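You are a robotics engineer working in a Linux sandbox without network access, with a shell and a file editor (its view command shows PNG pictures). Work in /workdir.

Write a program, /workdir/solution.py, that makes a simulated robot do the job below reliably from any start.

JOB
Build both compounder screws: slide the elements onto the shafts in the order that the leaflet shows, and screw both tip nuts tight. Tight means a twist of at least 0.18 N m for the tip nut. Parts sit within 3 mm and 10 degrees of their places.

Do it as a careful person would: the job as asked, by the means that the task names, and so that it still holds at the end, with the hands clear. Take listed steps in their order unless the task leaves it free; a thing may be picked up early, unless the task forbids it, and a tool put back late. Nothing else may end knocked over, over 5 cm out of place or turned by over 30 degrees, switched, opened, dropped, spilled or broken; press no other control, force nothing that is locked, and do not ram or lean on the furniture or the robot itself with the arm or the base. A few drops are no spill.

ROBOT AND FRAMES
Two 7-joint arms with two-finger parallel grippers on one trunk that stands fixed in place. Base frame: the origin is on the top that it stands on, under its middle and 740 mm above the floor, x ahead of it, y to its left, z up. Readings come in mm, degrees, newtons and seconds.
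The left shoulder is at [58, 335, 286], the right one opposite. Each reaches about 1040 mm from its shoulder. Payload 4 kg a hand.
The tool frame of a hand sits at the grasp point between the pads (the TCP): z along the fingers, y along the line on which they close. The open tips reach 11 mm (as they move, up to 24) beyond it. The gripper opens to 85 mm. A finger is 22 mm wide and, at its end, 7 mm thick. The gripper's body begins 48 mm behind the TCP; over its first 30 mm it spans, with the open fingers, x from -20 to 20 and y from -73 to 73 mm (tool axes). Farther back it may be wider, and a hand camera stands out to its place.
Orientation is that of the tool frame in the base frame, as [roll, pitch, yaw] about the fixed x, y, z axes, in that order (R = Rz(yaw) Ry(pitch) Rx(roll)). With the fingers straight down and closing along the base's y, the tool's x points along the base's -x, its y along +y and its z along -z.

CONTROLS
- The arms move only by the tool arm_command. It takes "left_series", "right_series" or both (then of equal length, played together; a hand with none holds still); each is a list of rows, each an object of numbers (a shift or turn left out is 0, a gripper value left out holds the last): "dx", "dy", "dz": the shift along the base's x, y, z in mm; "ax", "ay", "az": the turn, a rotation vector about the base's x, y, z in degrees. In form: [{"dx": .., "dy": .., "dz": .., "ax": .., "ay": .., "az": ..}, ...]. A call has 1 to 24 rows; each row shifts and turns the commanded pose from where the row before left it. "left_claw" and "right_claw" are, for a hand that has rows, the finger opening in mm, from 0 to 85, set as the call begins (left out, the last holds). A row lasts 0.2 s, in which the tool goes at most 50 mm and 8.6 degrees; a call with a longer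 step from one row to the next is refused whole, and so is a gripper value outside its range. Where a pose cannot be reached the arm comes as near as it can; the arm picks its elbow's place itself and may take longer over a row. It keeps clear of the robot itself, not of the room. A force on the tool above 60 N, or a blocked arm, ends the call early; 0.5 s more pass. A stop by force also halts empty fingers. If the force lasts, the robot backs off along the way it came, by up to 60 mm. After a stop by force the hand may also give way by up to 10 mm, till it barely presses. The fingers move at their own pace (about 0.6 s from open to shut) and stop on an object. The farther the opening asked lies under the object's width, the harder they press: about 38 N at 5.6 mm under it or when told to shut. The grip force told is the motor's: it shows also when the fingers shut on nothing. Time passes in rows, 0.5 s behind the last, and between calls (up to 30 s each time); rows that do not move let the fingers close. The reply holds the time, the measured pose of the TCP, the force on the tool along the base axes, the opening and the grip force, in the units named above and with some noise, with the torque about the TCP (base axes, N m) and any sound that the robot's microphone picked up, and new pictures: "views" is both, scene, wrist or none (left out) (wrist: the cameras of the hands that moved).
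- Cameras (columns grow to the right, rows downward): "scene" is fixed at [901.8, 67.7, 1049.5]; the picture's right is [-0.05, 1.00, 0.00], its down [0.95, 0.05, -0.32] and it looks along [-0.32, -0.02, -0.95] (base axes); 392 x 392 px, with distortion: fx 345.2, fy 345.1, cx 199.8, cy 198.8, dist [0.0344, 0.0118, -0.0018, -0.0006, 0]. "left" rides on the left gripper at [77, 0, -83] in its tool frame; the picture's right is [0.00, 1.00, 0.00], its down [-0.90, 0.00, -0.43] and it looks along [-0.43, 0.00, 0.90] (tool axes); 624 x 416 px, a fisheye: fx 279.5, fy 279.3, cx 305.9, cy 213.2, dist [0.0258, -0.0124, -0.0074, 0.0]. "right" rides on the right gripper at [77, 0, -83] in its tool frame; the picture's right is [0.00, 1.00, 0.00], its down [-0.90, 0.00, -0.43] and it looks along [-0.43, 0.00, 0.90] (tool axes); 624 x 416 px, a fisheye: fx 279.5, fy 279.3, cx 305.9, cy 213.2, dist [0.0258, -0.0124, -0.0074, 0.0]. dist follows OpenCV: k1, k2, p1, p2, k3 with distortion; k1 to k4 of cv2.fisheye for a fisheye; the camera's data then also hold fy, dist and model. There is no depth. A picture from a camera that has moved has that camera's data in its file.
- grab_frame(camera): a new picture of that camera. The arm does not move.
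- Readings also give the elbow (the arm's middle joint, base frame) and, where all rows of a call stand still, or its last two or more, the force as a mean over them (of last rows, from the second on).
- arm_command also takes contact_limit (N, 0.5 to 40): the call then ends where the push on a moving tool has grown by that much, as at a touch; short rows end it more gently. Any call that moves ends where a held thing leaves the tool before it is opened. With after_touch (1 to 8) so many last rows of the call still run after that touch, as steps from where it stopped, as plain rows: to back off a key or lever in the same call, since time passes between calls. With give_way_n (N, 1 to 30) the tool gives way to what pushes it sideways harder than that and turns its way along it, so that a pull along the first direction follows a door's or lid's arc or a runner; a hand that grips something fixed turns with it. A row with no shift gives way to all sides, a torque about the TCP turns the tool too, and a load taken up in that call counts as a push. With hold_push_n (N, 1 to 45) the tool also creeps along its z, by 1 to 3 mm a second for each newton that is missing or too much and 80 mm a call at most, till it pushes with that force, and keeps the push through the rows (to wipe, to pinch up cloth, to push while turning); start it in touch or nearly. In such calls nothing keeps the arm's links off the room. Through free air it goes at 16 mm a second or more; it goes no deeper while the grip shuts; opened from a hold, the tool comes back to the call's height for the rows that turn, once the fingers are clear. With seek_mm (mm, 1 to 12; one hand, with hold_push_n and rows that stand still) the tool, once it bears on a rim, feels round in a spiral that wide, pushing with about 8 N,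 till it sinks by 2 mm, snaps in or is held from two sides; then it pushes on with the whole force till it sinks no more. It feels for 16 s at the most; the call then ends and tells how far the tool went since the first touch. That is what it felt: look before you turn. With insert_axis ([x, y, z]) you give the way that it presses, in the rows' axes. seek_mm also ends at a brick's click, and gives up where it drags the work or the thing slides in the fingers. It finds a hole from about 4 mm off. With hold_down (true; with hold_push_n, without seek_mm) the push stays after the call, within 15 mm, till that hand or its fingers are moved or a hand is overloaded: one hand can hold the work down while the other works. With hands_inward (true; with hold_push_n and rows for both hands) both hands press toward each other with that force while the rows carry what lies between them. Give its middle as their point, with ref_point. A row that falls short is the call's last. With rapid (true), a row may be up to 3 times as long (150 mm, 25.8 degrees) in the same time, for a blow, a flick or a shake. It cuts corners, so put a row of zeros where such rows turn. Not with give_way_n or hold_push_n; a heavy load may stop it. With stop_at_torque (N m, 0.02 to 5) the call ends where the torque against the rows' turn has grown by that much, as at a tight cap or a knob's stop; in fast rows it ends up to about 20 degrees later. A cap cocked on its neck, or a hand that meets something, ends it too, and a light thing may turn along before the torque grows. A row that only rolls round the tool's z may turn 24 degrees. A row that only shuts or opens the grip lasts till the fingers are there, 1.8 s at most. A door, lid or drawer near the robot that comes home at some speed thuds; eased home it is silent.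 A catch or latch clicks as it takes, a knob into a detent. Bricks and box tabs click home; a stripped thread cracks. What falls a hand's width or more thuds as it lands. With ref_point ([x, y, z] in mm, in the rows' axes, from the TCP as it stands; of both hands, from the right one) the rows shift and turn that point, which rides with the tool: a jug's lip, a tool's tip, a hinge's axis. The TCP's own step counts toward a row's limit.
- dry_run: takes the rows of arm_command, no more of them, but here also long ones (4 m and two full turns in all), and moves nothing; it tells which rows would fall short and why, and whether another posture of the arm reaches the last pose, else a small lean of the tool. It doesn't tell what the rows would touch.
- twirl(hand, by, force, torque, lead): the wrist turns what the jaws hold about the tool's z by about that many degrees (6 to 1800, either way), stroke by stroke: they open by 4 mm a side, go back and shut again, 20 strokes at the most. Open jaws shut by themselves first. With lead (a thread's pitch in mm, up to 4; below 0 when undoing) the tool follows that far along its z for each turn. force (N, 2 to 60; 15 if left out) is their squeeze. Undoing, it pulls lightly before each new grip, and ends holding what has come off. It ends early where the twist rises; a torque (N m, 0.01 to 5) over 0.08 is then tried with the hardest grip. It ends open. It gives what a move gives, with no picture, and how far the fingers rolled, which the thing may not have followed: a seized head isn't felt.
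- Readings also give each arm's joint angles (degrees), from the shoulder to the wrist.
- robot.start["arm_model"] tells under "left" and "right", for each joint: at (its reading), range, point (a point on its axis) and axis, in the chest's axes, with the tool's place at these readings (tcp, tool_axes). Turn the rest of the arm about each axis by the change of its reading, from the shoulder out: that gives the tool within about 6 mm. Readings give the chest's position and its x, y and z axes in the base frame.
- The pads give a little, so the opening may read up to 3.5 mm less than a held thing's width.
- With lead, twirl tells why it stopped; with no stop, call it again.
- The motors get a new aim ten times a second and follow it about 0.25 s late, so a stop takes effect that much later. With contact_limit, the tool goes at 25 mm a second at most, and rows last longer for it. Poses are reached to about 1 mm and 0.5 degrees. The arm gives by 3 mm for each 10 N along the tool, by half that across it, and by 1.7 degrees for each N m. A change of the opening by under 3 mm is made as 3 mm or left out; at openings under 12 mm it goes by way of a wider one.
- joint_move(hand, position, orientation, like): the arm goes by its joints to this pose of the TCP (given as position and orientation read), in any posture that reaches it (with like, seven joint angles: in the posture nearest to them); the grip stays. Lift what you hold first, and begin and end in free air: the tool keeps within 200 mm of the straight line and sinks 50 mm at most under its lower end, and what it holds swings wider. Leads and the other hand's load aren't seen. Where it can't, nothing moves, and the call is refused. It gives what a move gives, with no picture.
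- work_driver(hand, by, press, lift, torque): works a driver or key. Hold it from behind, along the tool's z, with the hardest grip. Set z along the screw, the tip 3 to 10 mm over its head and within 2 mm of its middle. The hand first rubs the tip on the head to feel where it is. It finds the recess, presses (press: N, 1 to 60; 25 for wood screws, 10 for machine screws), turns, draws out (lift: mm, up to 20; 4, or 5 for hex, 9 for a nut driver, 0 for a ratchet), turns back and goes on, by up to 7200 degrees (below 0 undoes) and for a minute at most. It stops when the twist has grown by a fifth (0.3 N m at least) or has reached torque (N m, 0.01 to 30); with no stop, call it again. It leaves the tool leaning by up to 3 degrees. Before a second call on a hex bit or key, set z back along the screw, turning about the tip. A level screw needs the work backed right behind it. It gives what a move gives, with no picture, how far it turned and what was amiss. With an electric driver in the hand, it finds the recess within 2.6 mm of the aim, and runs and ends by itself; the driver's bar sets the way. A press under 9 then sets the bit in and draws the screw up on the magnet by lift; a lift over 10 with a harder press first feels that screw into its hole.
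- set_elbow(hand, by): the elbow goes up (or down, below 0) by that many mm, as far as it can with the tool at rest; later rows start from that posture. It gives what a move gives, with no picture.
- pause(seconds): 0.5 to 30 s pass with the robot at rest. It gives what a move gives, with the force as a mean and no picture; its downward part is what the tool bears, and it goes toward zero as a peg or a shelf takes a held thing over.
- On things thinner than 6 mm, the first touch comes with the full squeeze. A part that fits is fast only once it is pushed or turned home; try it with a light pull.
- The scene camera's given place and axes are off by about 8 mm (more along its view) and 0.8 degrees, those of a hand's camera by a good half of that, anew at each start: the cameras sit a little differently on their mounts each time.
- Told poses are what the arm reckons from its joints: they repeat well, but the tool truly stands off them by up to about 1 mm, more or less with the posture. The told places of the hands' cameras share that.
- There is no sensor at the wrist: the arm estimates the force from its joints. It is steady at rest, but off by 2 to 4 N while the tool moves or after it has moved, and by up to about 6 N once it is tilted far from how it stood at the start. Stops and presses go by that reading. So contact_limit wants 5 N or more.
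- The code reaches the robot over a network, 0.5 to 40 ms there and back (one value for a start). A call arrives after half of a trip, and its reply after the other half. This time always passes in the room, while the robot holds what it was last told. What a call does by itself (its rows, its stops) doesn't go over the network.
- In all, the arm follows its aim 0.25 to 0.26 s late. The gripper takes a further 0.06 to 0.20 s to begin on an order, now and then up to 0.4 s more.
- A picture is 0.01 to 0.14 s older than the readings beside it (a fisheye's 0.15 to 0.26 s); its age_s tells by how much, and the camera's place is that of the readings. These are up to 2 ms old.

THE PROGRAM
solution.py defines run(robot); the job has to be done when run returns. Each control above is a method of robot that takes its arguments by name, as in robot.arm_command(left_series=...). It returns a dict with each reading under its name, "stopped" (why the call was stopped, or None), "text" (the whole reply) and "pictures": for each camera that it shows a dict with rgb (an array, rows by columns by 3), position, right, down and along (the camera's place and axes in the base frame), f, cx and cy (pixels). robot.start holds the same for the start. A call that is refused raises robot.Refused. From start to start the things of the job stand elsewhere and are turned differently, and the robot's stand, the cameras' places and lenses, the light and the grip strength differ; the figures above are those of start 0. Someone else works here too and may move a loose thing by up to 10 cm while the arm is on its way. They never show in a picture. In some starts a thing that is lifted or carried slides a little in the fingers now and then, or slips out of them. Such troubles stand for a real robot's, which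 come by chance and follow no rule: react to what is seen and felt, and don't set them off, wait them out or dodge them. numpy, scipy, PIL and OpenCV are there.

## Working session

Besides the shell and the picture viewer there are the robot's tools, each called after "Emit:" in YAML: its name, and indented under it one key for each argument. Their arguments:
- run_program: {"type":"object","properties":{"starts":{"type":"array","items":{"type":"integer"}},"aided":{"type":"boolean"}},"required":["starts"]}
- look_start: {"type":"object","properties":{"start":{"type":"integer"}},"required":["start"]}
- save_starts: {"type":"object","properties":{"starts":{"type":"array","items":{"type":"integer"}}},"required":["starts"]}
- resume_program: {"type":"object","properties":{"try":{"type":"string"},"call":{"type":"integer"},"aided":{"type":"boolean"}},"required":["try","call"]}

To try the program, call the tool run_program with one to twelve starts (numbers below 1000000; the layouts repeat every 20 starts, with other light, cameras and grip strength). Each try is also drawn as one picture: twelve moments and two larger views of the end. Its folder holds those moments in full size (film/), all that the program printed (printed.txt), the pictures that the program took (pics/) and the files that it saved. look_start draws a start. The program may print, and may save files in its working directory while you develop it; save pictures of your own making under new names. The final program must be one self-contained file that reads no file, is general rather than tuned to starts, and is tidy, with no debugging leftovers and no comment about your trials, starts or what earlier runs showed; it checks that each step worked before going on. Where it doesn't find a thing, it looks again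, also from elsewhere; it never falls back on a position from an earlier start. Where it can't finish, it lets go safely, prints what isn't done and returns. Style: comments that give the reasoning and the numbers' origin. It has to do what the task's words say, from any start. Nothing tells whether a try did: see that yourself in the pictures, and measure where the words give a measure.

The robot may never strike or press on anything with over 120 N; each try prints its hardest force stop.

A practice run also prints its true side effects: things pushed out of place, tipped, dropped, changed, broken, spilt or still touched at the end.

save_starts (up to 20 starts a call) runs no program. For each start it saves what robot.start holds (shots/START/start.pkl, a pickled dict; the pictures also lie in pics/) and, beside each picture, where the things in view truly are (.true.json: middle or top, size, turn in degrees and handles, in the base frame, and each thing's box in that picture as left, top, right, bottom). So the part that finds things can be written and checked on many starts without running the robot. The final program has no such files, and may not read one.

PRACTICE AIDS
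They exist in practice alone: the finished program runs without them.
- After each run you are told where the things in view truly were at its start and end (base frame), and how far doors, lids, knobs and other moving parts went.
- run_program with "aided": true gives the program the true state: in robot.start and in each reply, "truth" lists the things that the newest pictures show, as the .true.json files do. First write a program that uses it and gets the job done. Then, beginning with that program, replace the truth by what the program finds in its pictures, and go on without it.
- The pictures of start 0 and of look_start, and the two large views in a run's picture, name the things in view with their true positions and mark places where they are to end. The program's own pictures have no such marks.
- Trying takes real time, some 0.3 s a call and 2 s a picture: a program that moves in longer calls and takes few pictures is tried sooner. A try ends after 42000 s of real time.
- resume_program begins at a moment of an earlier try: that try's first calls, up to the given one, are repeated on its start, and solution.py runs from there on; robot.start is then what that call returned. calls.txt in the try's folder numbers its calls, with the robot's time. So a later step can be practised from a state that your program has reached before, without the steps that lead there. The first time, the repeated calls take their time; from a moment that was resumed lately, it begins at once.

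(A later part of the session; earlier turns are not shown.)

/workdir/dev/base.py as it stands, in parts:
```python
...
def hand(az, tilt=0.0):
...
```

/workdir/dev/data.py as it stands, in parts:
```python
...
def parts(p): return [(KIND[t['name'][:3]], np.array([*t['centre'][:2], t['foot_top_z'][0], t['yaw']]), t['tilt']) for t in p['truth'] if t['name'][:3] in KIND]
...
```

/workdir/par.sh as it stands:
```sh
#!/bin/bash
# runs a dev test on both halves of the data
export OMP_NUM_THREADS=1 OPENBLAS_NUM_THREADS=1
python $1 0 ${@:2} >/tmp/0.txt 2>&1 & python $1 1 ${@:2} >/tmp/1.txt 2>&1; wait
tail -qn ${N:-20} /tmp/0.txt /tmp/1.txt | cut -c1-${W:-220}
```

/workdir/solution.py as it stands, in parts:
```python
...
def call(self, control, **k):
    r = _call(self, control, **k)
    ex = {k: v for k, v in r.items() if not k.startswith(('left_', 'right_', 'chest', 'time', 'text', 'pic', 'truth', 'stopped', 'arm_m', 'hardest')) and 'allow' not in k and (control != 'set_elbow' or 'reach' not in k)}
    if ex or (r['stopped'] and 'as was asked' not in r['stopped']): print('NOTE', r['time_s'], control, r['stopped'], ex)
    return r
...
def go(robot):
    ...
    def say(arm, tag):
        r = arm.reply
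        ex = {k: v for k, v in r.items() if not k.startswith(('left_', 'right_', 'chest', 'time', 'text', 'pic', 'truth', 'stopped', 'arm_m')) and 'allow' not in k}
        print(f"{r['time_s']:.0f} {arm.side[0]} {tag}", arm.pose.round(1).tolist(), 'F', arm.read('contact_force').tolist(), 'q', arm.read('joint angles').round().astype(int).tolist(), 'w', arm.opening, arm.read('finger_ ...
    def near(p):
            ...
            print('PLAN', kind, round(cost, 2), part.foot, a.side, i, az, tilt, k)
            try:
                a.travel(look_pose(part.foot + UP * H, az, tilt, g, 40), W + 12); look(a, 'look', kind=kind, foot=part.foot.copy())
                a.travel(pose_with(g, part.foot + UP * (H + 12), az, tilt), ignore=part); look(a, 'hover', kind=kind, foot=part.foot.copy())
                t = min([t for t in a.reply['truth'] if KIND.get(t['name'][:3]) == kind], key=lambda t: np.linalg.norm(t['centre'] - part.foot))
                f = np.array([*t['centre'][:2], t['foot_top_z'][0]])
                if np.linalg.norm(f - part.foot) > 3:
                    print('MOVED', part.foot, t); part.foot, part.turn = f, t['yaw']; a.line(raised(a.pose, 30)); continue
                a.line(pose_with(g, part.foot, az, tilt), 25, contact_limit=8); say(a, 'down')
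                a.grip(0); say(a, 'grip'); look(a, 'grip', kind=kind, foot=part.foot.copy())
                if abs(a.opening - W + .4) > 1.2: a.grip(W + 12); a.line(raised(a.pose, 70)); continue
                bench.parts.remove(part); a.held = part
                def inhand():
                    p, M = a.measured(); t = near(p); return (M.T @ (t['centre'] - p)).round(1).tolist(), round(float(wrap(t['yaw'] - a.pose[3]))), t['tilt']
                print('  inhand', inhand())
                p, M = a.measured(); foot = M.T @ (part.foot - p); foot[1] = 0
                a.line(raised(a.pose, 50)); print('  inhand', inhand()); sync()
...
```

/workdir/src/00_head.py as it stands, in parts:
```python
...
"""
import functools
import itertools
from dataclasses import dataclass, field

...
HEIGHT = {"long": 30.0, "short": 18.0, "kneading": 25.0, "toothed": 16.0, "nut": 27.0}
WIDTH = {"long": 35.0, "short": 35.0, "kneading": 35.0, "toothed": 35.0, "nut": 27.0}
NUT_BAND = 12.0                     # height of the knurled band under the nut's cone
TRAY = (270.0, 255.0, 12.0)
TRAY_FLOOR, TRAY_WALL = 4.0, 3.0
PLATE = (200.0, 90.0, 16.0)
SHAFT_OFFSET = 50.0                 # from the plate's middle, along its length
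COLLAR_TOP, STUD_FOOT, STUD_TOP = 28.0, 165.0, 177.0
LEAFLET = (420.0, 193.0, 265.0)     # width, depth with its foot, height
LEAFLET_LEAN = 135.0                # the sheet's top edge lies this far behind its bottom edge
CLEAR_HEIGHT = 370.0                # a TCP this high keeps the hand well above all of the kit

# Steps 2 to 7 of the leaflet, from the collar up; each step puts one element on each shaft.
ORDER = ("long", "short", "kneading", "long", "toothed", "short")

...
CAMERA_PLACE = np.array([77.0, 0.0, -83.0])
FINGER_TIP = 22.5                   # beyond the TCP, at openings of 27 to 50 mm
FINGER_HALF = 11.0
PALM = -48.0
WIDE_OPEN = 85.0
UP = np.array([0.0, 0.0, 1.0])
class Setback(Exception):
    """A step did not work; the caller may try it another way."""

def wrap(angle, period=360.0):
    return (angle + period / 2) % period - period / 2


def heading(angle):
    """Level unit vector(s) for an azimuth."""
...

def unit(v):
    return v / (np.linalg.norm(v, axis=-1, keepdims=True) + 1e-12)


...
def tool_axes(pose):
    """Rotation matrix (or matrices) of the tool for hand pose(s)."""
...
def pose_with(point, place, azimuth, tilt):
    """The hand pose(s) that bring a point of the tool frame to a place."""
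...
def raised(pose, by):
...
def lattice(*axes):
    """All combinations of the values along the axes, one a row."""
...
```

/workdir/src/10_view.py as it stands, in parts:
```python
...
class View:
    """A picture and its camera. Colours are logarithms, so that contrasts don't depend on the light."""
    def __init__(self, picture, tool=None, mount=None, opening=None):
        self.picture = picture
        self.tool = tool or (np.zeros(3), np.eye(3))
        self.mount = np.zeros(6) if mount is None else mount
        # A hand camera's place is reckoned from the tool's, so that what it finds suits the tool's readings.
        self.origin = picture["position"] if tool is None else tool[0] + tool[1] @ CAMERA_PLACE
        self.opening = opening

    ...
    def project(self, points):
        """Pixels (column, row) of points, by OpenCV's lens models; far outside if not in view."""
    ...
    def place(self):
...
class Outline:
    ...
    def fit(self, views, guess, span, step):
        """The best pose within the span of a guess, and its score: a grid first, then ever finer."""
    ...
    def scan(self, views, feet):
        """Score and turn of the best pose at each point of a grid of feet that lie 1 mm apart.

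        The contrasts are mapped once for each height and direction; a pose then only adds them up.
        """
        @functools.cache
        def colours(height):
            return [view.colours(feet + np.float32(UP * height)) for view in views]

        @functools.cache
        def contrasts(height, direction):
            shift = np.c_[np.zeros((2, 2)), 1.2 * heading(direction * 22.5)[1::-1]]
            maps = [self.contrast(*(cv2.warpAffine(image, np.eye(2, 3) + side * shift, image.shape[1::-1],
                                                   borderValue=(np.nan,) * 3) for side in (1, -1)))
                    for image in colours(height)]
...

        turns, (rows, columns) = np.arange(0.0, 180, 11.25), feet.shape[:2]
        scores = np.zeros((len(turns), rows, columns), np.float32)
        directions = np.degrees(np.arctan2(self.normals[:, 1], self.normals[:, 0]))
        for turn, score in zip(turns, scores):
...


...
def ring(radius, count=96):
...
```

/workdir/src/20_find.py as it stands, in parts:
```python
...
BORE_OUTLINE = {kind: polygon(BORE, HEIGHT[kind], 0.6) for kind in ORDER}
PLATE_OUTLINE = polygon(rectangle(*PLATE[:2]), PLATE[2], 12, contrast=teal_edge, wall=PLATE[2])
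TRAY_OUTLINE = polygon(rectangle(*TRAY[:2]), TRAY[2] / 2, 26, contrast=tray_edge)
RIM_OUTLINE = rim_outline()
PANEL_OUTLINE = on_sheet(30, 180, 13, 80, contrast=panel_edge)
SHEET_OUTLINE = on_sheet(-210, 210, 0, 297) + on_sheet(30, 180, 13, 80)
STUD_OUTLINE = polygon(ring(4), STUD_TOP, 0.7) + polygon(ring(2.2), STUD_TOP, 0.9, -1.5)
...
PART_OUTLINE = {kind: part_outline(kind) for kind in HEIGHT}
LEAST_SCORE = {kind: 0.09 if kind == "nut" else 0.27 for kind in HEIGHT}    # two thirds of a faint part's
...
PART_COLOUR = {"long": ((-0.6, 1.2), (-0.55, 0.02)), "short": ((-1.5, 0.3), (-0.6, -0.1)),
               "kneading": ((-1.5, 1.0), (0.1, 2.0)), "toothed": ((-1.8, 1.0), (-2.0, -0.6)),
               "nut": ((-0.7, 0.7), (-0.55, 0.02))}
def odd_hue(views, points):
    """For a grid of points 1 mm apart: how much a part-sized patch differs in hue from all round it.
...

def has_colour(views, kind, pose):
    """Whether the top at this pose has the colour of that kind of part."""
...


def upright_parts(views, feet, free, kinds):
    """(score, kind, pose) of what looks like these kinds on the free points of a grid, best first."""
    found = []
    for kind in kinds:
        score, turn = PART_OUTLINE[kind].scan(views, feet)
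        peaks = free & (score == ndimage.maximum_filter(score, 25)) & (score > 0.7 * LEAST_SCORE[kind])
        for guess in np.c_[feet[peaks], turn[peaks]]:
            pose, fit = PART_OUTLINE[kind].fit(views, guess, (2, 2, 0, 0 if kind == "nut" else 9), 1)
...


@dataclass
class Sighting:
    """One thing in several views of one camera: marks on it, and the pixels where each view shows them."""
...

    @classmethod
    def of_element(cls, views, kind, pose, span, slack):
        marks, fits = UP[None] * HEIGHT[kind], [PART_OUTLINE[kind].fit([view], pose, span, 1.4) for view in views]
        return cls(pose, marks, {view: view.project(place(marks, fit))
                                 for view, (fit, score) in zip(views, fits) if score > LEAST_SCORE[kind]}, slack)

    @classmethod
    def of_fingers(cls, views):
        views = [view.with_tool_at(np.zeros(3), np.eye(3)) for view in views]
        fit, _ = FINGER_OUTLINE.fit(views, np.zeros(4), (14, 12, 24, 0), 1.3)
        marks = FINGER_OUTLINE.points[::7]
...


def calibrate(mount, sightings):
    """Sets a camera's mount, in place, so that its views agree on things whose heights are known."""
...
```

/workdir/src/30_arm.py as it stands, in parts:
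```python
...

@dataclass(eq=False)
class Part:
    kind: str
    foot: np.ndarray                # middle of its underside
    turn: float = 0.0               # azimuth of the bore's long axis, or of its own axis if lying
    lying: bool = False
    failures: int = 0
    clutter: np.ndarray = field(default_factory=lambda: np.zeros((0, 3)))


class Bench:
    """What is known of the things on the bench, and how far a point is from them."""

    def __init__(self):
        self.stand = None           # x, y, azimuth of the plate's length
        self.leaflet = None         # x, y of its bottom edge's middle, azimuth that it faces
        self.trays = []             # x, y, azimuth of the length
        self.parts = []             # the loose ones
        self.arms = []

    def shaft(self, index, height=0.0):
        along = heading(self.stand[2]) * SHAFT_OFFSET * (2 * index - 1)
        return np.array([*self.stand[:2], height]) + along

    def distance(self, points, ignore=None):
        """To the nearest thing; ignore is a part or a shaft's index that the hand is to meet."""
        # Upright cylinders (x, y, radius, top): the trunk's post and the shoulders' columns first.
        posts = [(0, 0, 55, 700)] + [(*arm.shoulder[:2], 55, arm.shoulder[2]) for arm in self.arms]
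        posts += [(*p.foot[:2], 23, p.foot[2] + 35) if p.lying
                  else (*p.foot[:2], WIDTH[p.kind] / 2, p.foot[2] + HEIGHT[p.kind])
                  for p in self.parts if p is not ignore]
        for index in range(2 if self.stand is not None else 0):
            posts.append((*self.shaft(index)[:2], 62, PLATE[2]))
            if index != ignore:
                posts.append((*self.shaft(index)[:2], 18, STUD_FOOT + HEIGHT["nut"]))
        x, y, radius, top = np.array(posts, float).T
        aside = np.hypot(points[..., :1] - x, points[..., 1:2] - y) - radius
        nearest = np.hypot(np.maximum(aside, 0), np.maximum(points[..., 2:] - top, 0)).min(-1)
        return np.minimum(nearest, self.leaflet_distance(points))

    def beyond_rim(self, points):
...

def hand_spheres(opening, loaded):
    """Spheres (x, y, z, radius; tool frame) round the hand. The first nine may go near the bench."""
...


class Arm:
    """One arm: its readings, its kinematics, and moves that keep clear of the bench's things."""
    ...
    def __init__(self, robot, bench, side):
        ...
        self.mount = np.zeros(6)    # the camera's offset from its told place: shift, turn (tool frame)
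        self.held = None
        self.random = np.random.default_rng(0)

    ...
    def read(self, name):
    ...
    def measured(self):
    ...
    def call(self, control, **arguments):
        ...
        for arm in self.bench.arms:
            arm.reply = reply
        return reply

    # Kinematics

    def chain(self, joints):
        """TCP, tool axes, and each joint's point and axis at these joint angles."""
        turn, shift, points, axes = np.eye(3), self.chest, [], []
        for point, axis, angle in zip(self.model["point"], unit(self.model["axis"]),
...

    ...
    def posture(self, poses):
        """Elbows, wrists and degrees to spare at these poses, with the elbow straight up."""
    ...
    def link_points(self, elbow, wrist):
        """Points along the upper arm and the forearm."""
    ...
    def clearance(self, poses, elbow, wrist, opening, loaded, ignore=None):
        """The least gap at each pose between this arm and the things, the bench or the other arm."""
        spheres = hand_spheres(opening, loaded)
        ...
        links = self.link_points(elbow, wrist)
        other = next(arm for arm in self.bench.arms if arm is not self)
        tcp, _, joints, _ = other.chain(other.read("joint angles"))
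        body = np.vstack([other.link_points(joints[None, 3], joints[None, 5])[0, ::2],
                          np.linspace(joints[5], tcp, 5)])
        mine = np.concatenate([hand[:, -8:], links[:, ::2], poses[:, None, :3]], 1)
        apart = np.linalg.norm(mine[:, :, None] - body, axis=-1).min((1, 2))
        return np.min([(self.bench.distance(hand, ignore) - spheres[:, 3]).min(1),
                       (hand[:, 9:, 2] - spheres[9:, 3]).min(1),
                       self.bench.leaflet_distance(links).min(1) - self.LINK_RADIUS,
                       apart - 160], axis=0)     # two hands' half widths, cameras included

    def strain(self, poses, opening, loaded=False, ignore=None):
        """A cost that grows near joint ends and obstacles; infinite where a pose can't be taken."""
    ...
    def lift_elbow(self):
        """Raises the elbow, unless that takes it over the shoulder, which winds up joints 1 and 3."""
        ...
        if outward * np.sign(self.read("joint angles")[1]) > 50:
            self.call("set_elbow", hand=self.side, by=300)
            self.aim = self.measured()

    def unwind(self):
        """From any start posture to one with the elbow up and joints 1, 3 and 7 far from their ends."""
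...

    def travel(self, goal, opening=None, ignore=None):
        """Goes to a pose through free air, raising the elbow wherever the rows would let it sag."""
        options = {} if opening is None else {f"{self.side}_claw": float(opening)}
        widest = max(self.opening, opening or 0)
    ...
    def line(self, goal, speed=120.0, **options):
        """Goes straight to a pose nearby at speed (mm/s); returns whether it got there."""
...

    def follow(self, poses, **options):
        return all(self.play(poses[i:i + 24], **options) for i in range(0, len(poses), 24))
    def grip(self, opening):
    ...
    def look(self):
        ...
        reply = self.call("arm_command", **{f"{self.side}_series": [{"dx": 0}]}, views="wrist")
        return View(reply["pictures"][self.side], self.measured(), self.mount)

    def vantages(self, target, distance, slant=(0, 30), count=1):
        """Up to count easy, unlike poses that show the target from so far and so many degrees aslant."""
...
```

```bash
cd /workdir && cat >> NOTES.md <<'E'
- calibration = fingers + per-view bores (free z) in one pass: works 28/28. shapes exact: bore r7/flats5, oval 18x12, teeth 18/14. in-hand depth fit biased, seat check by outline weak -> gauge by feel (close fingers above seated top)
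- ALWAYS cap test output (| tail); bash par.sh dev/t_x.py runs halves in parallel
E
python - <<'E'
s=open('src/30_arm.py').read()
a=s.index('@dataclass(eq=False)'); b=s.index('def hand_spheres')
s='\n\n'+s[:a]+'''@dataclass(eq=False)
class Part:
    kind: str
    pose: np.ndarray                # middle of its underside, and azimuth of the bore's long axis
    score: float = 1.0              # how well it matched its outline
    failures: int = 0

    @property
    def foot(self):
        return self.pose[:3]


class Bench:
    """What is known of the things on the bench, and how far a point is from them."""

    def __init__(self):
        self.stand = None           # middle of the plate, azimuth of its length
        self.leaflet = None         # middle of its bottom edge, azimuth that it faces
        self.leaflet_doubt = 30.0   # how far off that may be
        self.trays = []
        self.parts = []             # the loose ones
        self.stacks = ([], [])      # the kinds on each shaft
        self.arms = []
        self.working = None         # the arm that is out of its parking place

    def shaft(self, index, height=0.0):
        return self.stand[:3] + heading(self.stand[3]) * SHAFT_OFFSET * (2 * index - 1) + UP * height

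    def loose_count(self, kind):
        return 2 * ORDER.count(kind) - sum(stack.count(kind) for stack in self.stacks)

    def distance(self, points, ignore=()):
        """To the nearest thing; ignore lists the parts and shafts (by index) that the hand is to meet."""
        # Upright cylinders (x, y, radius, top): the trunk's post and the shoulders' columns first.
        posts = [(0, 0, 55, 700)] + [(*arm.shoulder[:2], 55, arm.shoulder[2]) for arm in self.arms]
        posts += [(*part.foot[:2], WIDTH[part.kind] / 2, part.foot[2] + HEIGHT[part.kind])
                  for part in self.parts if part not in ignore]
        for index in range(2 if self.stand is not None else 0):
            if index not in ignore:
                posts.append((*self.shaft(index)[:2], 18, STUD_FOOT + HEIGHT["nut"]))
        x, y, radius, top = np.array(posts, points.dtype).T
        aside = np.hypot(points[..., :1] - x, points[..., 1:2] - y) - radius
        nearest = np.hypot(np.maximum(aside, 0), np.maximum(points[..., 2:] - top, 0)).min(-1)
        return np.minimum(nearest, self.leaflet_distance(points))

    def floor(self, points):
        """The height of what a part would stand on at these points."""
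        on_tray = np.any([beyond(points, tray, TRAY) < 0 for tray in self.trays], axis=0)
        return np.where(beyond(points, self.stand, PLATE) < 0, PLATE[2], TRAY_FLOOR * on_tray)

    def ledge_distance(self, points):
        """To the nearest of the low things that a fingertip could land on: the rims and the plate."""
        gaps = [(abs(beyond(points, tray, TRAY) + TRAY_WALL / 2) - TRAY_WALL / 2, TRAY[2]) for tray in self.trays]
        gaps.append((beyond(points, self.stand, PLATE), PLATE[2]))
        return np.min([np.hypot(aside.clip(0), (points[..., 2] - top).clip(0)) for aside, top in gaps], axis=0)

    def leaflet_distance(self, points):
        if self.leaflet is None:
            return np.full(points.shape[:-1], np.inf)
        offset, front = points - self.leaflet[:3], heading(self.leaflet[3])
        across = np.cross(UP, front)
        offset = offset - np.clip(offset @ across, -LEAFLET[0] / 2, LEAFLET[0] / 2)[..., None] * across
        ridge = UP * LEAFLET[2] - front * LEAFLET_LEAN
        gaps = []
        for foot in (np.zeros(3), -front * LEAFLET[1]):     # the tent's two sheets
            slope = ridge - foot
            share = np.clip((offset - foot) @ slope / (slope @ slope), 0, 1)
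            gaps.append(np.linalg.norm(offset - foot - share[..., None] * slope, axis=-1))
        return np.minimum(*gaps) - self.leaflet_doubt


def beyond(points, pose, size):
    """How far points lie outside the rectangle of a thing; below 0 inside."""
    offset = abs((points - pose[:3]) @ heading(pose[3] + np.array([0, 90])).T)
    return (offset - np.array(size[:2]) / 2).max(-1)


'''+s[b:]
s=s.replace("ignore=None","ignore=()")
s=s.replace('''        other = next(arm for arm in self.bench.arms if arm is not self)
        tcp, _, joints, _ = other.chain(other.read("joint angles"))
        body = np.vstack([other.link_points(joints[None, 3], joints[None, 5])[0, ::2],
                          np.linspace(joints[5], tcp, 5)])
        mine = np.concatenate([hand[:, -8:], links[:, ::2], poses[:, None, :3]], 1)
        apart = np.linalg.norm(mine[:, :, None] - body, axis=-1).min((1, 2))
''','''        other = next(arm for arm in self.bench.arms if arm is not self)
        elbow, wrist, _ = other.posture(other.parking[None])
        body = np.vstack([other.link_points(elbow, wrist)[0, ::2], np.linspace(wrist[0], other.parking[:3], 5)])
        mine = np.concatenate([hand[:, -8:], links[:, ::2], poses[:, None, :3]], 1)
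        apart = np.linalg.norm(mine[:, :, None] - body, axis=-1).min((1, 2))
''').replace("the things, the bench or the other arm.","the things, the bench or the parked arm.")
s=s.replace('''        self.held = None
''','''        self.parking = np.array([450, 540, 350, 30, 0]) * np.sign(self.shoulder[1]) ** np.array([0, 1, 0, 1, 0])
        self.held = None            # the Grasp by which it holds a part
''')
s=s.replace('''            arm.reply = reply
        return reply
''','''            arm.reply = reply
        if control != "arm_command" or reply["stopped"]:
            self.aim = self.measured()
        if self.held and (self.opening < WIDTH[self.held.part.kind] - 5 or "left the tool" in str(reply["stopped"])):
            self.held, self.aim = None, self.measured()
            raise Lost("the part slipped out of the fingers", self.pose[:3])
        return reply
''')
s=s.replace('''            self.call("set_elbow", hand=self.side, by=300)
            self.aim = self.measured()
''','''            self.call("set_elbow", hand=self.side, by=300)
''')
a=s.index('    def unwind(self)'); b=s.index('    def travel(')
s=s[:a]+'''    def unwind(self, spot):
        """Goes straight to a spot in free air, turning the last joint back to its middle on the way."""
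        joints, goal = self.read("joint angles"), self.pose
        goal[:3] = spot
        goal[3] -= joints[6] * self.chain(joints)[3][6, 2]
        self.follow(self.steps([self.pose, goal]))
        self.lift_elbow()

    def wake(self):
        """From any start posture to the parking place, with the elbow up and no joint near its end."""
        self.rise(CLEAR_HEIGHT)
        # The raised upper arm leans forward for a far hand and back for a near one: as it does now.
        reach = 450 if self.read("joint angles")[1] > 0 else 220
        self.unwind([*(self.shoulder + heading(np.copysign(25.0, self.shoulder[1])) * reach)[:2], CLEAR_HEIGHT])

    def park(self):
        self.travel(self.parking)
        self.bench.working = None

'''+s[b:]
s=s.replace("From any start posture to the parking place, with the elbow up and no joint near its end.","From any start posture to one on its own side, with the elbow up and no joint near its end.")
s=s.replace('''        options = {} if opening is None''','''        if self.bench.working not in (None, self):
            self.bench.working.park()
        self.bench.working = self
        options = {} if opening is None''')
s=s.replace('''    def follow(self''','''    def rise(self, height):
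        """Straight up, till the TCP is at least that high."""
        if self.pose[2] < height:
            self.line(raised(self.pose, height - self.pose[2]))

    def follow(self''')
s=s.replace("self.measured(), self.mount)","self.measured(), self.mount, self.opening)")
a=s.index('    def vantages(')
s=s[:a]+'''    def look_round(self, target, distance, count, slant=(0, 30)):
        """Up to count views of the target from so far and so many degrees aslant: easy ones, and unlike."""
        azimuth, side = self.random.uniform(0, 360, (2, 6000))
        angle = np.radians(self.random.uniform(*slant, (6000, 1)))
        back = heading(side) * np.sin(angle) + UP * np.cos(angle)
        poses = pose_with(CAMERA_PLACE, target + back * distance, azimuth, self.random.uniform(-20, 50, 6000))
        # The free middle of the picture lies 12 degrees from the tool's z, toward the fingers.
        sight = np.einsum("nij,ni->nj", tool_axes(poses), -back) @ [-0.21, 0, 0.98]
        usable = (sight > np.cos(np.radians(18))) & (poses[:, 2] > 80)
        poses, back = poses[usable], back[usable]
        cost = self.strain(poses, WIDE_OPEN) + abs(poses[:, 4] - 10) / 150
        chosen = []
        while len(chosen) < count and np.isfinite(cost).any():
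            best = np.argmin(cost)
            chosen.append(poses[best])
            cost += 2 * np.exp(-(wrap(poses[:, 3] - poses[best, 3]) / 45) ** 2) + back @ back[best]
        # In the order of the last joint's angle, which is 0 with the camera facing away from the shoulder.
        chosen.sort(key=lambda pose: wrap(pose[3] - bearing(target - self.shoulder)))
        views = []
        for pose in chosen:
            with contextlib.suppress(Setback):
                self.travel(pose, WIDE_OPEN)
                views.append(self.look())
        return views
'''
open('src/30_arm.py','w').write(s)

s=open('src/00_head.py').read()
s=s.replace("import functools","import contextlib\nimport functools").replace("dataclass, field","dataclass")
s=s.replace('''# Steps 2 to 7 of the leaflet, from the collar up; each step puts one element on each shaft.
ORDER = ("long", "short", "kneading", "long", "toothed", "short")''','''# The leaflet's steps, from the collar up; each step puts one part on each shaft.
ORDER = ("long", "short", "kneading", "long", "toothed", "short", "nut")''')
s=s.replace('''def wrap(''','''class Lost(Setback):
    """A part is not where it should be; it was last known to be at the spot."""

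    def __init__(self, message, spot):
        super().__init__(message)
        self.spot = spot


def wrap(''')
s=s.replace('''def unit(v)''','''def bearing(vector):
    return np.degrees(np.arctan2(vector[..., 1], vector[..., 0]))


def apart(a, b):
    """Level distance(s) between points or poses."""
    return np.linalg.norm(a[..., :2] - b[..., :2], axis=-1)


def unit(v)''')
open('src/00_head.py','w').write(s)
s=open('src/30_arm.py').read()
s=s.replace("        apart = np.linalg","        between = np.linalg").replace("apart - 160], axis=0)     #","between - 160], axis=0)   #")
open('src/30_arm.py','w').write(s)
s=open('src/10_view.py').read()
s=s.replace("np.degrees(np.arctan2(self.normals[:, 1], self.normals[:, 0]))","bearing(self.normals)")
open('src/10_view.py','w').write(s)
E
cat > src/40_lookout.py <<'E'


# ---------------------------------------------------------------- keeping track of the things

class Lookout:
    """Finds the things, and keeps the bench's picture of them up to date."""

    def __init__(self, robot, bench):
        self.robot, self.bench = robot, bench
        self.dismissed = []         # parts that a close look did not bear out

    def nearest_arm(self, spot):
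        return min(self.bench.arms, key=lambda arm: apart(arm.shoulder, spot))

    def overviews(self):
        """Views of the whole bench: the scene camera's, and the hands' if more are asked for."""
        yield View(self.robot.grab_frame(camera="scene")["pictures"]["scene"])
        for (x, y), arm in itertools.product(((450, 150), (600, 300), (330, 250)), self.bench.arms):
            with contextlib.suppress(Setback):
                arm.travel(np.array([x, np.copysign(y, arm.shoulder[1]), CLEAR_HEIGHT, 0, 15]))
                yield arm.look()

    def find_large_things(self):
        """The stand, the leaflet and the trays, to 30 mm. The least scores are 3/4 of a faint one's."""
        bench, middle = self.bench, (500, 0, 0, 0)
        for view in self.overviews():
            if bench.stand is None:
                pose, score = PLATE_OUTLINE.fit([view], middle, (400, 600, 0, 95), 20)
                bench.stand = pose if score > 0.18 else None
            if bench.leaflet is None:
                pose, _ = PANEL_OUTLINE.fit([view], middle, (450, 650, 0, 185), 20)
                pose, score = SHEET_OUTLINE.fit([view], pose, (30, 30, 0, 12), 6)
                bench.leaflet = pose if score > 0.25 else None
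            if bench.stand is None or bench.leaflet is None:
                continue
            # A tray lies to either side of the stand, as seen from the leaflet.
            for side in (-90, 90):
                guess = np.r_[bench.stand[:3] + heading(bench.leaflet[3] + side) * 350, 0]
                pose, score = TRAY_OUTLINE.fit([view], guess, (250, 250, 0, 50), 20)
                if score > 0.22 and len(bench.trays) < 2 and all(apart(pose, tray) > 250 for tray in bench.trays):
                    bench.trays.append(pose)
            if len(bench.trays) == 2:
                return
        raise Setback("the stand, the leaflet or a tray is not to be seen")

    def survey(self):
        """Each hand looks over the tray on its side, and its camera is calibrated on what it sees there."""
        bench = self.bench
        self.find_large_things()
        for arm, tray in zip(bench.arms, sorted(bench.trays, key=lambda tray: -tray[1])):
            high = arm.look_round(bench.stand[:3], 420, 1)
            self.follow_leaflet(high, 35, doubt=15.0)
            views = arm.look_round(tray[:3], 280, 5)
            if len(views) < 3:
                raise Setback(f"the {arm.side} hand can't look over its tray")
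            # The fingers give the camera's shift; the elements' bores, seen from all sides, its turn.
            sightings = [Sighting.of_fingers(views)]
            calibrate(arm.mount, sightings)
            feet, hue = self.hue_map(views, tray, 250)
            sightings += [Sighting.of_bore(views, foot) for foot in peaks(feet, hue, 0.5)[:9]]
            calibrate(arm.mount, sightings)
            self.follow_leaflet(high, 20, doubt=8.0)
            self.follow_stand(high + views)
            self.scan(views, tray, 280)

    def follow_leaflet(self, views, span, doubt):
        if views and doubt < self.bench.leaflet_doubt:
            pose, score = SHEET_OUTLINE.fit(views, self.bench.leaflet, (span, span, 0, 5), 4)
            if score > 0.23:
                self.bench.leaflet, self.bench.leaflet_doubt = pose, doubt

    def follow_stand(self, views):
        """Returns whether the plate was found: where it was, or else as far off as someone may push it."""
        for span, step in (((8, 8, 0, 4), 2), ((120, 120, 0, 35), 8)):
            pose, score = PLATE_OUTLINE.fit(views, self.bench.stand, span, step)
            if score > 0.22:
                self.bench.stand = pose
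                return True
        return False

    def follow_trays(self, views, spot, searches):
        """Refits the trays near a spot, by the first of the searches (span, step) that finds the rim."""
        for tray in self.bench.trays:
            for span, step in searches if beyond(spot[:3], tray, TRAY) < 120 else ():
                # A tray is nearly square, so from afar its length and its width can be mistaken.
                pose, score = max((RIM_OUTLINE.fit(views, tray + [0, 0, 0, turn], span, step)
                                   for turn in ((0, 90) if len(views) > 2 else (0,))), key=lambda fit: fit[1])
                if score > 0.3:
                    tray[:] = pose
                    break

    def hue_map(self, views, spot, reach):
        """A grid of the places round a spot where a part could stand, and how odd the hue is over each."""
        bench, steps = self.bench, np.arange(-reach, reach)
        feet = (lattice(steps, steps, [0]) + [*spot[:2], 0]).reshape(2 * reach, -1, 3).astype(np.float32)
        feet[..., 2] = bench.floor(feet)
        tent = bench.leaflet - np.r_[heading(bench.leaflet[3]) * LEAFLET[1], 0]
        free = (bench.distance(feet, bench.parts) > 8) & (beyond(feet, tent, (2 * LEAFLET[1], LEAFLET[0])) > 0)
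        return feet, odd_hue(views, feet + np.float32(UP * 15)) * free

    def scan(self, views, spot, reach):
        """Enters the upright parts that the views show round a spot."""
        bench = self.bench
        self.follow_trays(views, spot, (((40, 40, 0, 4), 2.5), ((110, 110, 0, 25), 5)))
        feet, hue = self.hue_map(views, spot, reach)
        free = (hue > 0.3) & ((bench.ledge_distance(feet) > 11) | (feet[..., 2] == PLATE[2]))
        found = [Part(kind, pose, score) for score, kind, pose in upright_parts(views, feet, free)]
        for part in found:
            part.failures = max((old.failures for old in bench.parts + self.dismissed
                                 if old.kind == part.kind and apart(old.pose, part.pose) < 5), default=0)
        kept = [old for old in bench.parts if all(apart(old.pose, part.pose) > 25 for part in found)]
        # The kit has only so many of each kind: the likeliest ones are kept.
        ranked = sorted(kept + found, key=lambda part: -part.score / (1 + part.failures))
        bench.parts = [part for kind in HEIGHT
                       for part in [part for part in ranked if part.kind == kind][:bench.loose_count(kind) + 1]]

    def sites(self):
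        """Spots from which, taken together, the hands see all of the bench round the trays and the stand."""
        bench = self.bench
        yield from (tray[:3] for tray in bench.trays)
        for turn in (45, 225, 135, 315):
            for thing in (bench.stand, *bench.trays):
                yield thing[:3] + heading(bench.leaflet[3] + turn) * 160

    def seek(self, kind, spot=None):
        """Looks for a missing part of that kind: round the spot first, then farther and farther off."""
        bench, sites = self.bench, list(self.sites())
        if spot is not None:
            sites = [spot * [1, 1, 0]] + sorted(sites, key=lambda site: apart(site, spot))
        known = [part for part in bench.parts if part.kind == kind]
        for site in sites:
            views = self.nearest_arm(site).look_round(site, 270, 4)
            if len(views) < 2:
                continue
            self.scan(views, site, 200)
            if any(part.kind == kind and part.failures < 2 and all(apart(part.pose, old.pose) > 15 for old in known)
                   for part in bench.parts):
                return

    def check(self, part, views, span):
        """Refines a part's pose from close views, each of which has to show it there."""
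        outline, span = PART_OUTLINE[part.kind], np.array(span) * [1, 1, 1, part.kind != "nut"]
        pose, _ = outline.fit(views, part.pose, span, 1.2)
        if any(outline.fit([view], pose, (1.2, 1.2, 0, 2), 0.6)[1] < 0.8 * LEAST_SCORE[part.kind] for view in views):
            self.dismiss(part)
        if part.kind != "nut":
            # A screw's lower flights mislead as to the turn of its top; the bore's flats don't.
            pose[3] = np.mean([BORE_OUTLINE[part.kind].fit([view], pose, (1, 1, 0, 8), 0.4)[0][3] for view in views])
        part.pose = pose

    def dismiss(self, part):
        self.bench.parts.remove(part)
        self.dismissed.append(part)
        raise Lost(f"the {part.kind} part is not where it was seen", part.foot)
E
cat > src/50_build.py <<'E'


# ---------------------------------------------------------------- the job

SQUEEZE = 8.0                       # an opening this far under a part's width gives the full grip
GAPE = 12.0                         # and this far over it leaves 6 mm to either side
CARRY_HEIGHT = 62.0                 # a part's foot this high passes well over the other parts


def grasp_point(tilt, lift):
    """Where a part's foot lies in the tool frame when the fingers' lowest edge is lift above it.

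    Upright pads take the part in their middle; the more they tilt, the nearer to that edge.
    """
    cos, sin = np.cos(np.radians(tilt)), abs(np.sin(np.radians(tilt)))
    inset = np.maximum(2, FINGER_HALF - abs(tilt) / 4.5)
    x = (inset * cos - lift * sin - FINGER_HALF) * np.copysign(1, tilt)
    return np.stack([x, 0 * x, FINGER_TIP + inset * sin + lift * cos], -1)


def sight_pose(target, point, above, azimuth, tilt):
    """Pose(s) with a point of the tool so high above a target that the camera sees from nearly overhead."""
    poses = pose_with(point, target + UP * above, azimuth, tilt)
    camera = poses[..., :3] + tool_axes(poses) @ CAMERA_PLACE - target
    # Straight down lies well inside the picture, and clear of the fingers, at tilts of -6 to 20 degrees.
    ahead = camera[..., 2] * np.tan(np.radians(np.clip(tilt, -6, 20) - tilt))
    poses[..., :3] += heading(azimuth) * (ahead - (camera * heading(azimuth)).sum(-1))[..., None]
    return poses


@dataclass
class Grasp:
    arm: Arm
    part: Part
    twist: float                    # the hand's azimuth less the part's turn
    tilt: float
    lift: float
    shaft: int = None               # None if the part first has to be moved to a better place
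    flip: float = 0.0               # the part's turn on the shaft, less the stand's

    @property
    def point(self):
        return grasp_point(self.tilt, self.lift)

    def at(self, foot, turn):
        """The hand's pose with the part's foot there, and the part turned that way."""
        return pose_with(self.point, foot, turn + self.twist, self.tilt)


class Builder:
    def __init__(self, robot):
        self.robot, self.bench = robot, Bench()
        self.bench.arms = [Arm(robot, self.bench, side) for side in ("left", "right")]
        self.lookout = Lookout(robot, self.bench)

    def build(self):
        bench = self.bench
        for arm in bench.arms:
            arm.wake()
        for arm in bench.arms:
            arm.park()
        self.lookout.survey()
        for level, kind in enumerate(ORDER):
            for attempt in itertools.count():
                shafts = [index for index, stack in enumerate(bench.stacks) if len(stack) == level]
                if not shafts:
                    break
                if attempt == 16:
                    raise Setback(f"too many tries with a {kind} part")
                self.attempt(kind, shafts)

    def attempt(self, kind, shafts):
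        """One go at getting a part of that kind onto one of the shafts, or nearer to that."""
        grasp = self.choose(kind, shafts)
        if grasp is None or grasp.part.failures > 1:
            self.lookout.seek(kind)
            grasp = self.choose(kind, shafts)
        if grasp is None:
            raise Setback(f"no {kind} part is to be found within reach")
        try:
            grasp = self.pick(grasp, shafts)
            if grasp.shaft is None:
                self.set_down(grasp)
                return
            stud = self.carry(grasp)
            if kind == "nut":
                self.tighten(grasp, self.thread(grasp, stud))
            else:
                self.slide_on(grasp, stud)
            self.bench.stacks[grasp.shaft].append(kind)
        except Setback as setback:
            print(f"Trying again: {setback}.")
            grasp.part.failures += 1
            self.recover(grasp, setback)

    def recover(self, grasp, setback):
        """Empties the hand, and finds the part again."""
        arm = grasp.arm
        try:
            if arm.held:
                self.set_down(arm.held)
        except Lost as lost:
            setback = lost
        self.withdraw(arm)
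        if isinstance(setback, Lost):
            self.lookout.seek(grasp.part.kind, setback.spot)

    def withdraw(self, arm):
        """Straight up, from a shaft or from among the parts."""
        on_shaft = self.bench.stand is not None and any(apart(arm.pose, self.bench.shaft(i)) < 45 for i in (0, 1))
        arm.rise(STUD_TOP + 65 if on_shaft else CARRY_HEIGHT + 26)

    # Choosing a grasp

    def choose(self, kind, shafts):
        choices = [self.best_grasp(arm, part, shafts)
                   for arm in self.bench.arms for part in self.bench.parts if part.kind == kind]
        cost, grasp = min(choices, key=lambda choice: choice[0], default=(np.inf, None))
        return grasp if np.isfinite(cost) else None

    def best_grasp(self, arm, part, shafts):
        """The cost and the Grasp that suit both the part's place and a shaft best."""
        bench, height, width = self.bench, HEIGHT[part.kind], WIDTH[part.kind]
        # The fingertips stay 3.5 mm above the ground, or else above a tray's rim.
        lifts = (3.5, max(TRAY[2] + 2 - part.foot[2], 7))
        azimuth, tilt, lift = lattice(np.arange(0, 360, 10), np.arange(-30, 51, 10), lifts).T
        point = grasp_point(tilt, lift)
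        poses = pose_with(point, part.foot, azimuth, tilt)
        bite = (NUT_BAND if part.kind == "nut" else height) - lift
        cost = (arm.strain(poses, width + GAPE, ignore=[part]) + self.ledge_cost(poses, width)
                + arm.strain(sight_pose(part.foot + UP * height, point, 40, azimuth, tilt), width + GAPE)
                + np.where(bite > 1.5, 12 * np.exp(-bite / 4), np.inf) + np.maximum(tilt / 60, -tilt / 15)
                + abs(wrap(azimuth - arm.pose[3])) / 400 + 3 * part.failures + (arm is not bench.working)
                + apart(part.foot, arm.shoulder) / 500 - 2 * part.score / LEAST_SCORE[part.kind])
        choices = [(cost + 8, None, 0.0)]
        for shaft, flip in itertools.product(shafts, range(0, 360, 90 if part.kind == "nut" else 180)):
            turned, total = azimuth + bench.stand[3] + flip - part.pose[3], cost.copy()
            for there, loaded in ((sight_pose(bench.shaft(shaft, STUD_TOP), point, 30, turned, tilt), True),
                                  (pose_with(point, bench.shaft(shaft, STUD_TOP + 40), turned, tilt), True),
                                  (pose_with(point, bench.shaft(shaft, self.release_height(shaft)), turned, tilt), False)):
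                able = np.isfinite(total)
                total[able] += arm.strain(there[able], width + GAPE, loaded, [shaft])
            choices.append((total, shaft, flip))
        total, shaft, flip = min(choices, key=lambda choice: choice[0].min())
        best = np.argmin(total)
        return total[best], Grasp(arm, part, azimuth[best] - part.pose[3], tilt[best], lift[best], shaft, flip)

    def ledge_cost(self, poses, width):
        """Grows as the fingertips, open or closing, come near a rim: pinched with a part, a tray comes along."""
        edges = [(x, 0) for x in np.linspace(-FINGER_HALF, FINGER_HALF, 7)]
        edges += itertools.product((-FINGER_HALF, FINGER_HALF), (4, 8, 12))
        tips = np.array([(x, side * y, FINGER_TIP - back) for x, back in edges for side in (-1, 1)
                         for y in np.linspace(width / 2, (width + GAPE) / 2 + 8, 6)])
        gap = self.bench.ledge_distance(poses[:, None, :3] + np.einsum("nij,kj->nki", tool_axes(poses), tips)).min(1)
        return np.where(gap > 1.8, 3 * np.exp(-gap / 2), np.inf)

    def seat(self, shaft):
        return COLLAR_TOP + sum(HEIGHT[kind] for kind in self.bench.stacks[shaft])

    def release_height(self, shaft):
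        """How low the hand takes an element: to its seat, or till the palm is 8 mm from the stud."""
        return max(self.seat(shaft) + 0.5, STUD_TOP + 8 + PALM - FINGER_TIP - 3.5)

    # Handling a part

    def pick(self, grasp, shafts):
        """Looks at the part twice on the way down, since it may be moved, and lifts it."""
        arm, part, lookout = grasp.arm, grasp.part, self.lookout
        height, width = HEIGHT[part.kind], WIDTH[part.kind]
        arm.travel(sight_pose(part.foot + UP * height, grasp.point, 40, part.pose[3] + grasp.twist, grasp.tilt),
                   width + GAPE)
        views = [arm.look()]
        lookout.follow_trays(views, part.foot, [((8, 8, 0, 3), 1.5)])
        lookout.check(part, views, (12, 12, 0, 90))
        cost, grasp = self.best_grasp(arm, part, shafts)
        if not np.isfinite(cost):
            raise Setback(f"there is no room for the fingers at the {part.kind} part")
        arm.travel(grasp.at(part.foot + UP * (height + 12), part.pose[3]), ignore=[part])
        azimuth = part.pose[3] + grasp.twist
        lookout.check(part, views + [arm.look()], (1.5, 1.5, 0, 5))
        grasp.twist = azimuth - part.pose[3]
        if not self.close_on(arm, grasp.at(part.foot, part.pose[3]), width):
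            lookout.dismiss(part)
        self.bench.parts.remove(part)
        arm.held = grasp
        arm.line(raised(arm.pose, CARRY_HEIGHT - part.foot[2]))
        return grasp

    @staticmethod
    def close_on(arm, pose, width):
        """Goes down gently and grips; if it meets something or the width is wrong, it opens again."""
        arm.line(pose, 25, contact_limit=8)
        if arm.pose[2] < pose[2] + 2 and abs(arm.grip(width - SQUEEZE) - width + 0.4) < 1.3:
            return True
        arm.grip(width + GAPE)
        return False

    def set_down(self, grasp):
        """Stands the held part on a tray, where there is room and where it is easy to take again."""
        arm, part, bench = grasp.arm, grasp.part, self.bench
        self.withdraw(arm)
        inside = lattice(np.linspace(-92, 92, 9), np.linspace(-85, 85, 9), [TRAY_FLOOR])
        spots = np.vstack([place(inside, tray) for tray in bench.trays])
        cost = (20 * np.exp(-bench.distance(spots) / 15) + ((apart(spots, arm.shoulder) - 470) / 150) ** 2
                + apart(spots, arm.pose) / 300)
        spot, turn = lattice(np.argsort(cost)[:20], np.arange(0, 360, 15)).T
        spots, poses = spots[spot.astype(int)], grasp.at(spots[spot.astype(int)], turn)
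        cost = (cost[spot.astype(int)] + arm.strain(poses, WIDTH[part.kind] + GAPE, True)
                + abs(wrap(poses[:, 3] - arm.pose[3])) / 300)
        best = np.argmin(cost)
        if not np.isfinite(cost[best]):
            raise Setback("there is no free place on the trays")
        arm.travel(raised(poses[best], CARRY_HEIGHT - TRAY_FLOOR))
        arm.line(raised(poses[best], 35))
        arm.line(raised(poses[best], -1), 20, contact_limit=6)
        arm.held = None
        arm.grip(WIDTH[part.kind] + GAPE)
        part.pose = np.r_[spots[best], turn[best]]
        bench.parts.append(part)
        self.withdraw(arm)

    def carry(self, grasp):
        """Takes the part to its shaft, and returns where the camera sees the top of the stud."""
        arm, bench = grasp.arm, self.bench
        for _ in range(3):
            stud, turn = bench.shaft(grasp.shaft, STUD_TOP), bench.stand[3] + grasp.flip
            arm.travel(sight_pose(stud, grasp.point, 30, turn + grasp.twist, grasp.tilt), ignore=())
            views = [arm.look()]
            if self.lookout.follow_stand(views) and apart(bench.shaft(grasp.shaft), stud) < 10:
                guess = np.r_[bench.shaft(grasp.shaft), 0]
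                pose, score = STUD_OUTLINE.fit(views, guess, (2.4, 2.4, 0, 0), 0.6)
                return (pose if score > 0.2 else guess)[:3] + UP * STUD_TOP
        raise Setback("the stand is not where it was seen")

    def thread(self, grasp, stud):
        """Lowers the bore over the stud, feeling round it if need be; returns where it went on."""
        arm, turn = grasp.arm, self.bench.stand[3] + grasp.flip
        # A nut goes on by 4.5 mm before its thread bites; an element goes on freely by 17 mm.
        depth = 6.5 if grasp.part.kind == "nut" else 9
        arm.travel(grasp.at(stud + UP * 12, turn), ignore=[grasp.shaft])
        for offset in np.vstack([[0, 0], ring(1.3, 6), ring(2.6, 10)]):
            spot = stud + [*offset, 0]
            top = grasp.at(spot, turn)
            if offset.any():
                arm.line(raised(arm.pose, 6.5), 40)
                arm.line(raised(top, arm.pose[2] - top[2]))
            arm.line(raised(top, -depth), 8, contact_limit=6)
            if arm.pose[2] < top[2] - 2.8:
                return spot
        raise Setback(f"the {grasp.part.kind} part does not go over the stud")

    def slide_on(self, grasp, stud):
        """Slides an element down the shaft; below the hand's reach it drops home by its weight."""
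        arm, width, turn = grasp.arm, WIDTH[grasp.part.kind], self.bench.stand[3] + grasp.flip
        axis = self.thread(grasp, stud) * [1, 1, 0]
        arm.held = None             # on the shaft it can't get lost
        top = self.seat(grasp.shaft) + HEIGHT[grasp.part.kind]
        # The bore has 4 degrees of play on the flats. One that hangs on them is turned to and fro.
        for wiggle in (0, 0, 6, -6, 12, -12):
            low = grasp.at(axis + UP * self.release_height(grasp.shaft), turn + wiggle)
            if wiggle:
                arm.line(raised(low, arm.pose[2] + 3 - low[2]))
            if not arm.line(low, 20, contact_limit=10):
                arm.line(low, 20, contact_limit=10)
            arm.grip(width + GAPE)
            # The fingers as a gauge: closed 2.5 mm above a seated element's top, they must meet nothing.
            arm.rise(grasp.at(axis + UP * (top + 2.5 - grasp.lift), turn)[2])
            if arm.grip(width - SQUEEZE) < width - SQUEEZE + 2:
                arm.grip(width + GAPE)
                self.withdraw(arm)
                return
        arm.held = grasp
        raise Setback(f"the {grasp.part.kind} element hangs on the shaft")

    def tighten(self, grasp, stud):
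        """Leaves the nut on the stud, takes it again along its axis and screws it down."""
        bench, shaft, opening = self.bench, grasp.shaft, WIDTH["nut"] + GAPE
        grasp.arm.held = None
        grasp.arm.grip(opening)
        self.withdraw(grasp.arm)
        nut = Part("nut", np.r_[stud - UP * NUT_ENTRY, 0])
        point, azimuth = grasp_point(0.0, 1.5), np.arange(0.0, 360, 10)
        poses, sights = pose_with(point, nut.foot, azimuth, 0.0), sight_pose(nut.foot, point, 45, azimuth, 0.0)
        costs = np.array([arm.strain(poses, opening, ignore=[shaft]) + arm.strain(sights, opening)
                          + abs(wrap(azimuth - bearing(stud - arm.shoulder))) / 200 + 2 * (arm is not grasp.arm)
                          for arm in bench.arms])
        index, best = np.unravel_index(np.argmin(costs), costs.shape)
        if not np.isfinite(costs.min()):
            raise Stuck("no hand can take the nut along its axis")
        arm = bench.arms[index]
        arm.travel(sights[best], opening)
        seen, _ = PART_OUTLINE["nut"].fit([arm.look()], nut.pose, (3, 3, 0, 0), 0.8)
        pose = pose_with(point, seen[:3], azimuth[best], 0.0)
        arm.travel(raised(pose, 40), ignore=[shaft])
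        if not self.close_on(arm, pose, WIDTH["nut"]):
            raise Lost("the nut has come off the stud", stud)
        turned = 0.0
        while turned < NUT_TURNS * 360 + 1080:
            reply = arm.call("twirl", hand=arm.side, by=900, force=20, torque=NUT_TORQUE, lead=NUT_PITCH)
            turned += reply.get("fingers rolled", 900)
            if "torque asked" in str(reply["stopped"]):
                break
        arm.grip(opening)
        self.withdraw(arm)
        arm.unwind(arm.pose[:3])
        if "torque asked" not in str(reply["stopped"]) or turned < (NUT_TURNS - 1.5) * 360:
            raise Stuck(f"the nut is not seated and tight after {turned / 360:.1f} turns")

    def finish(self):
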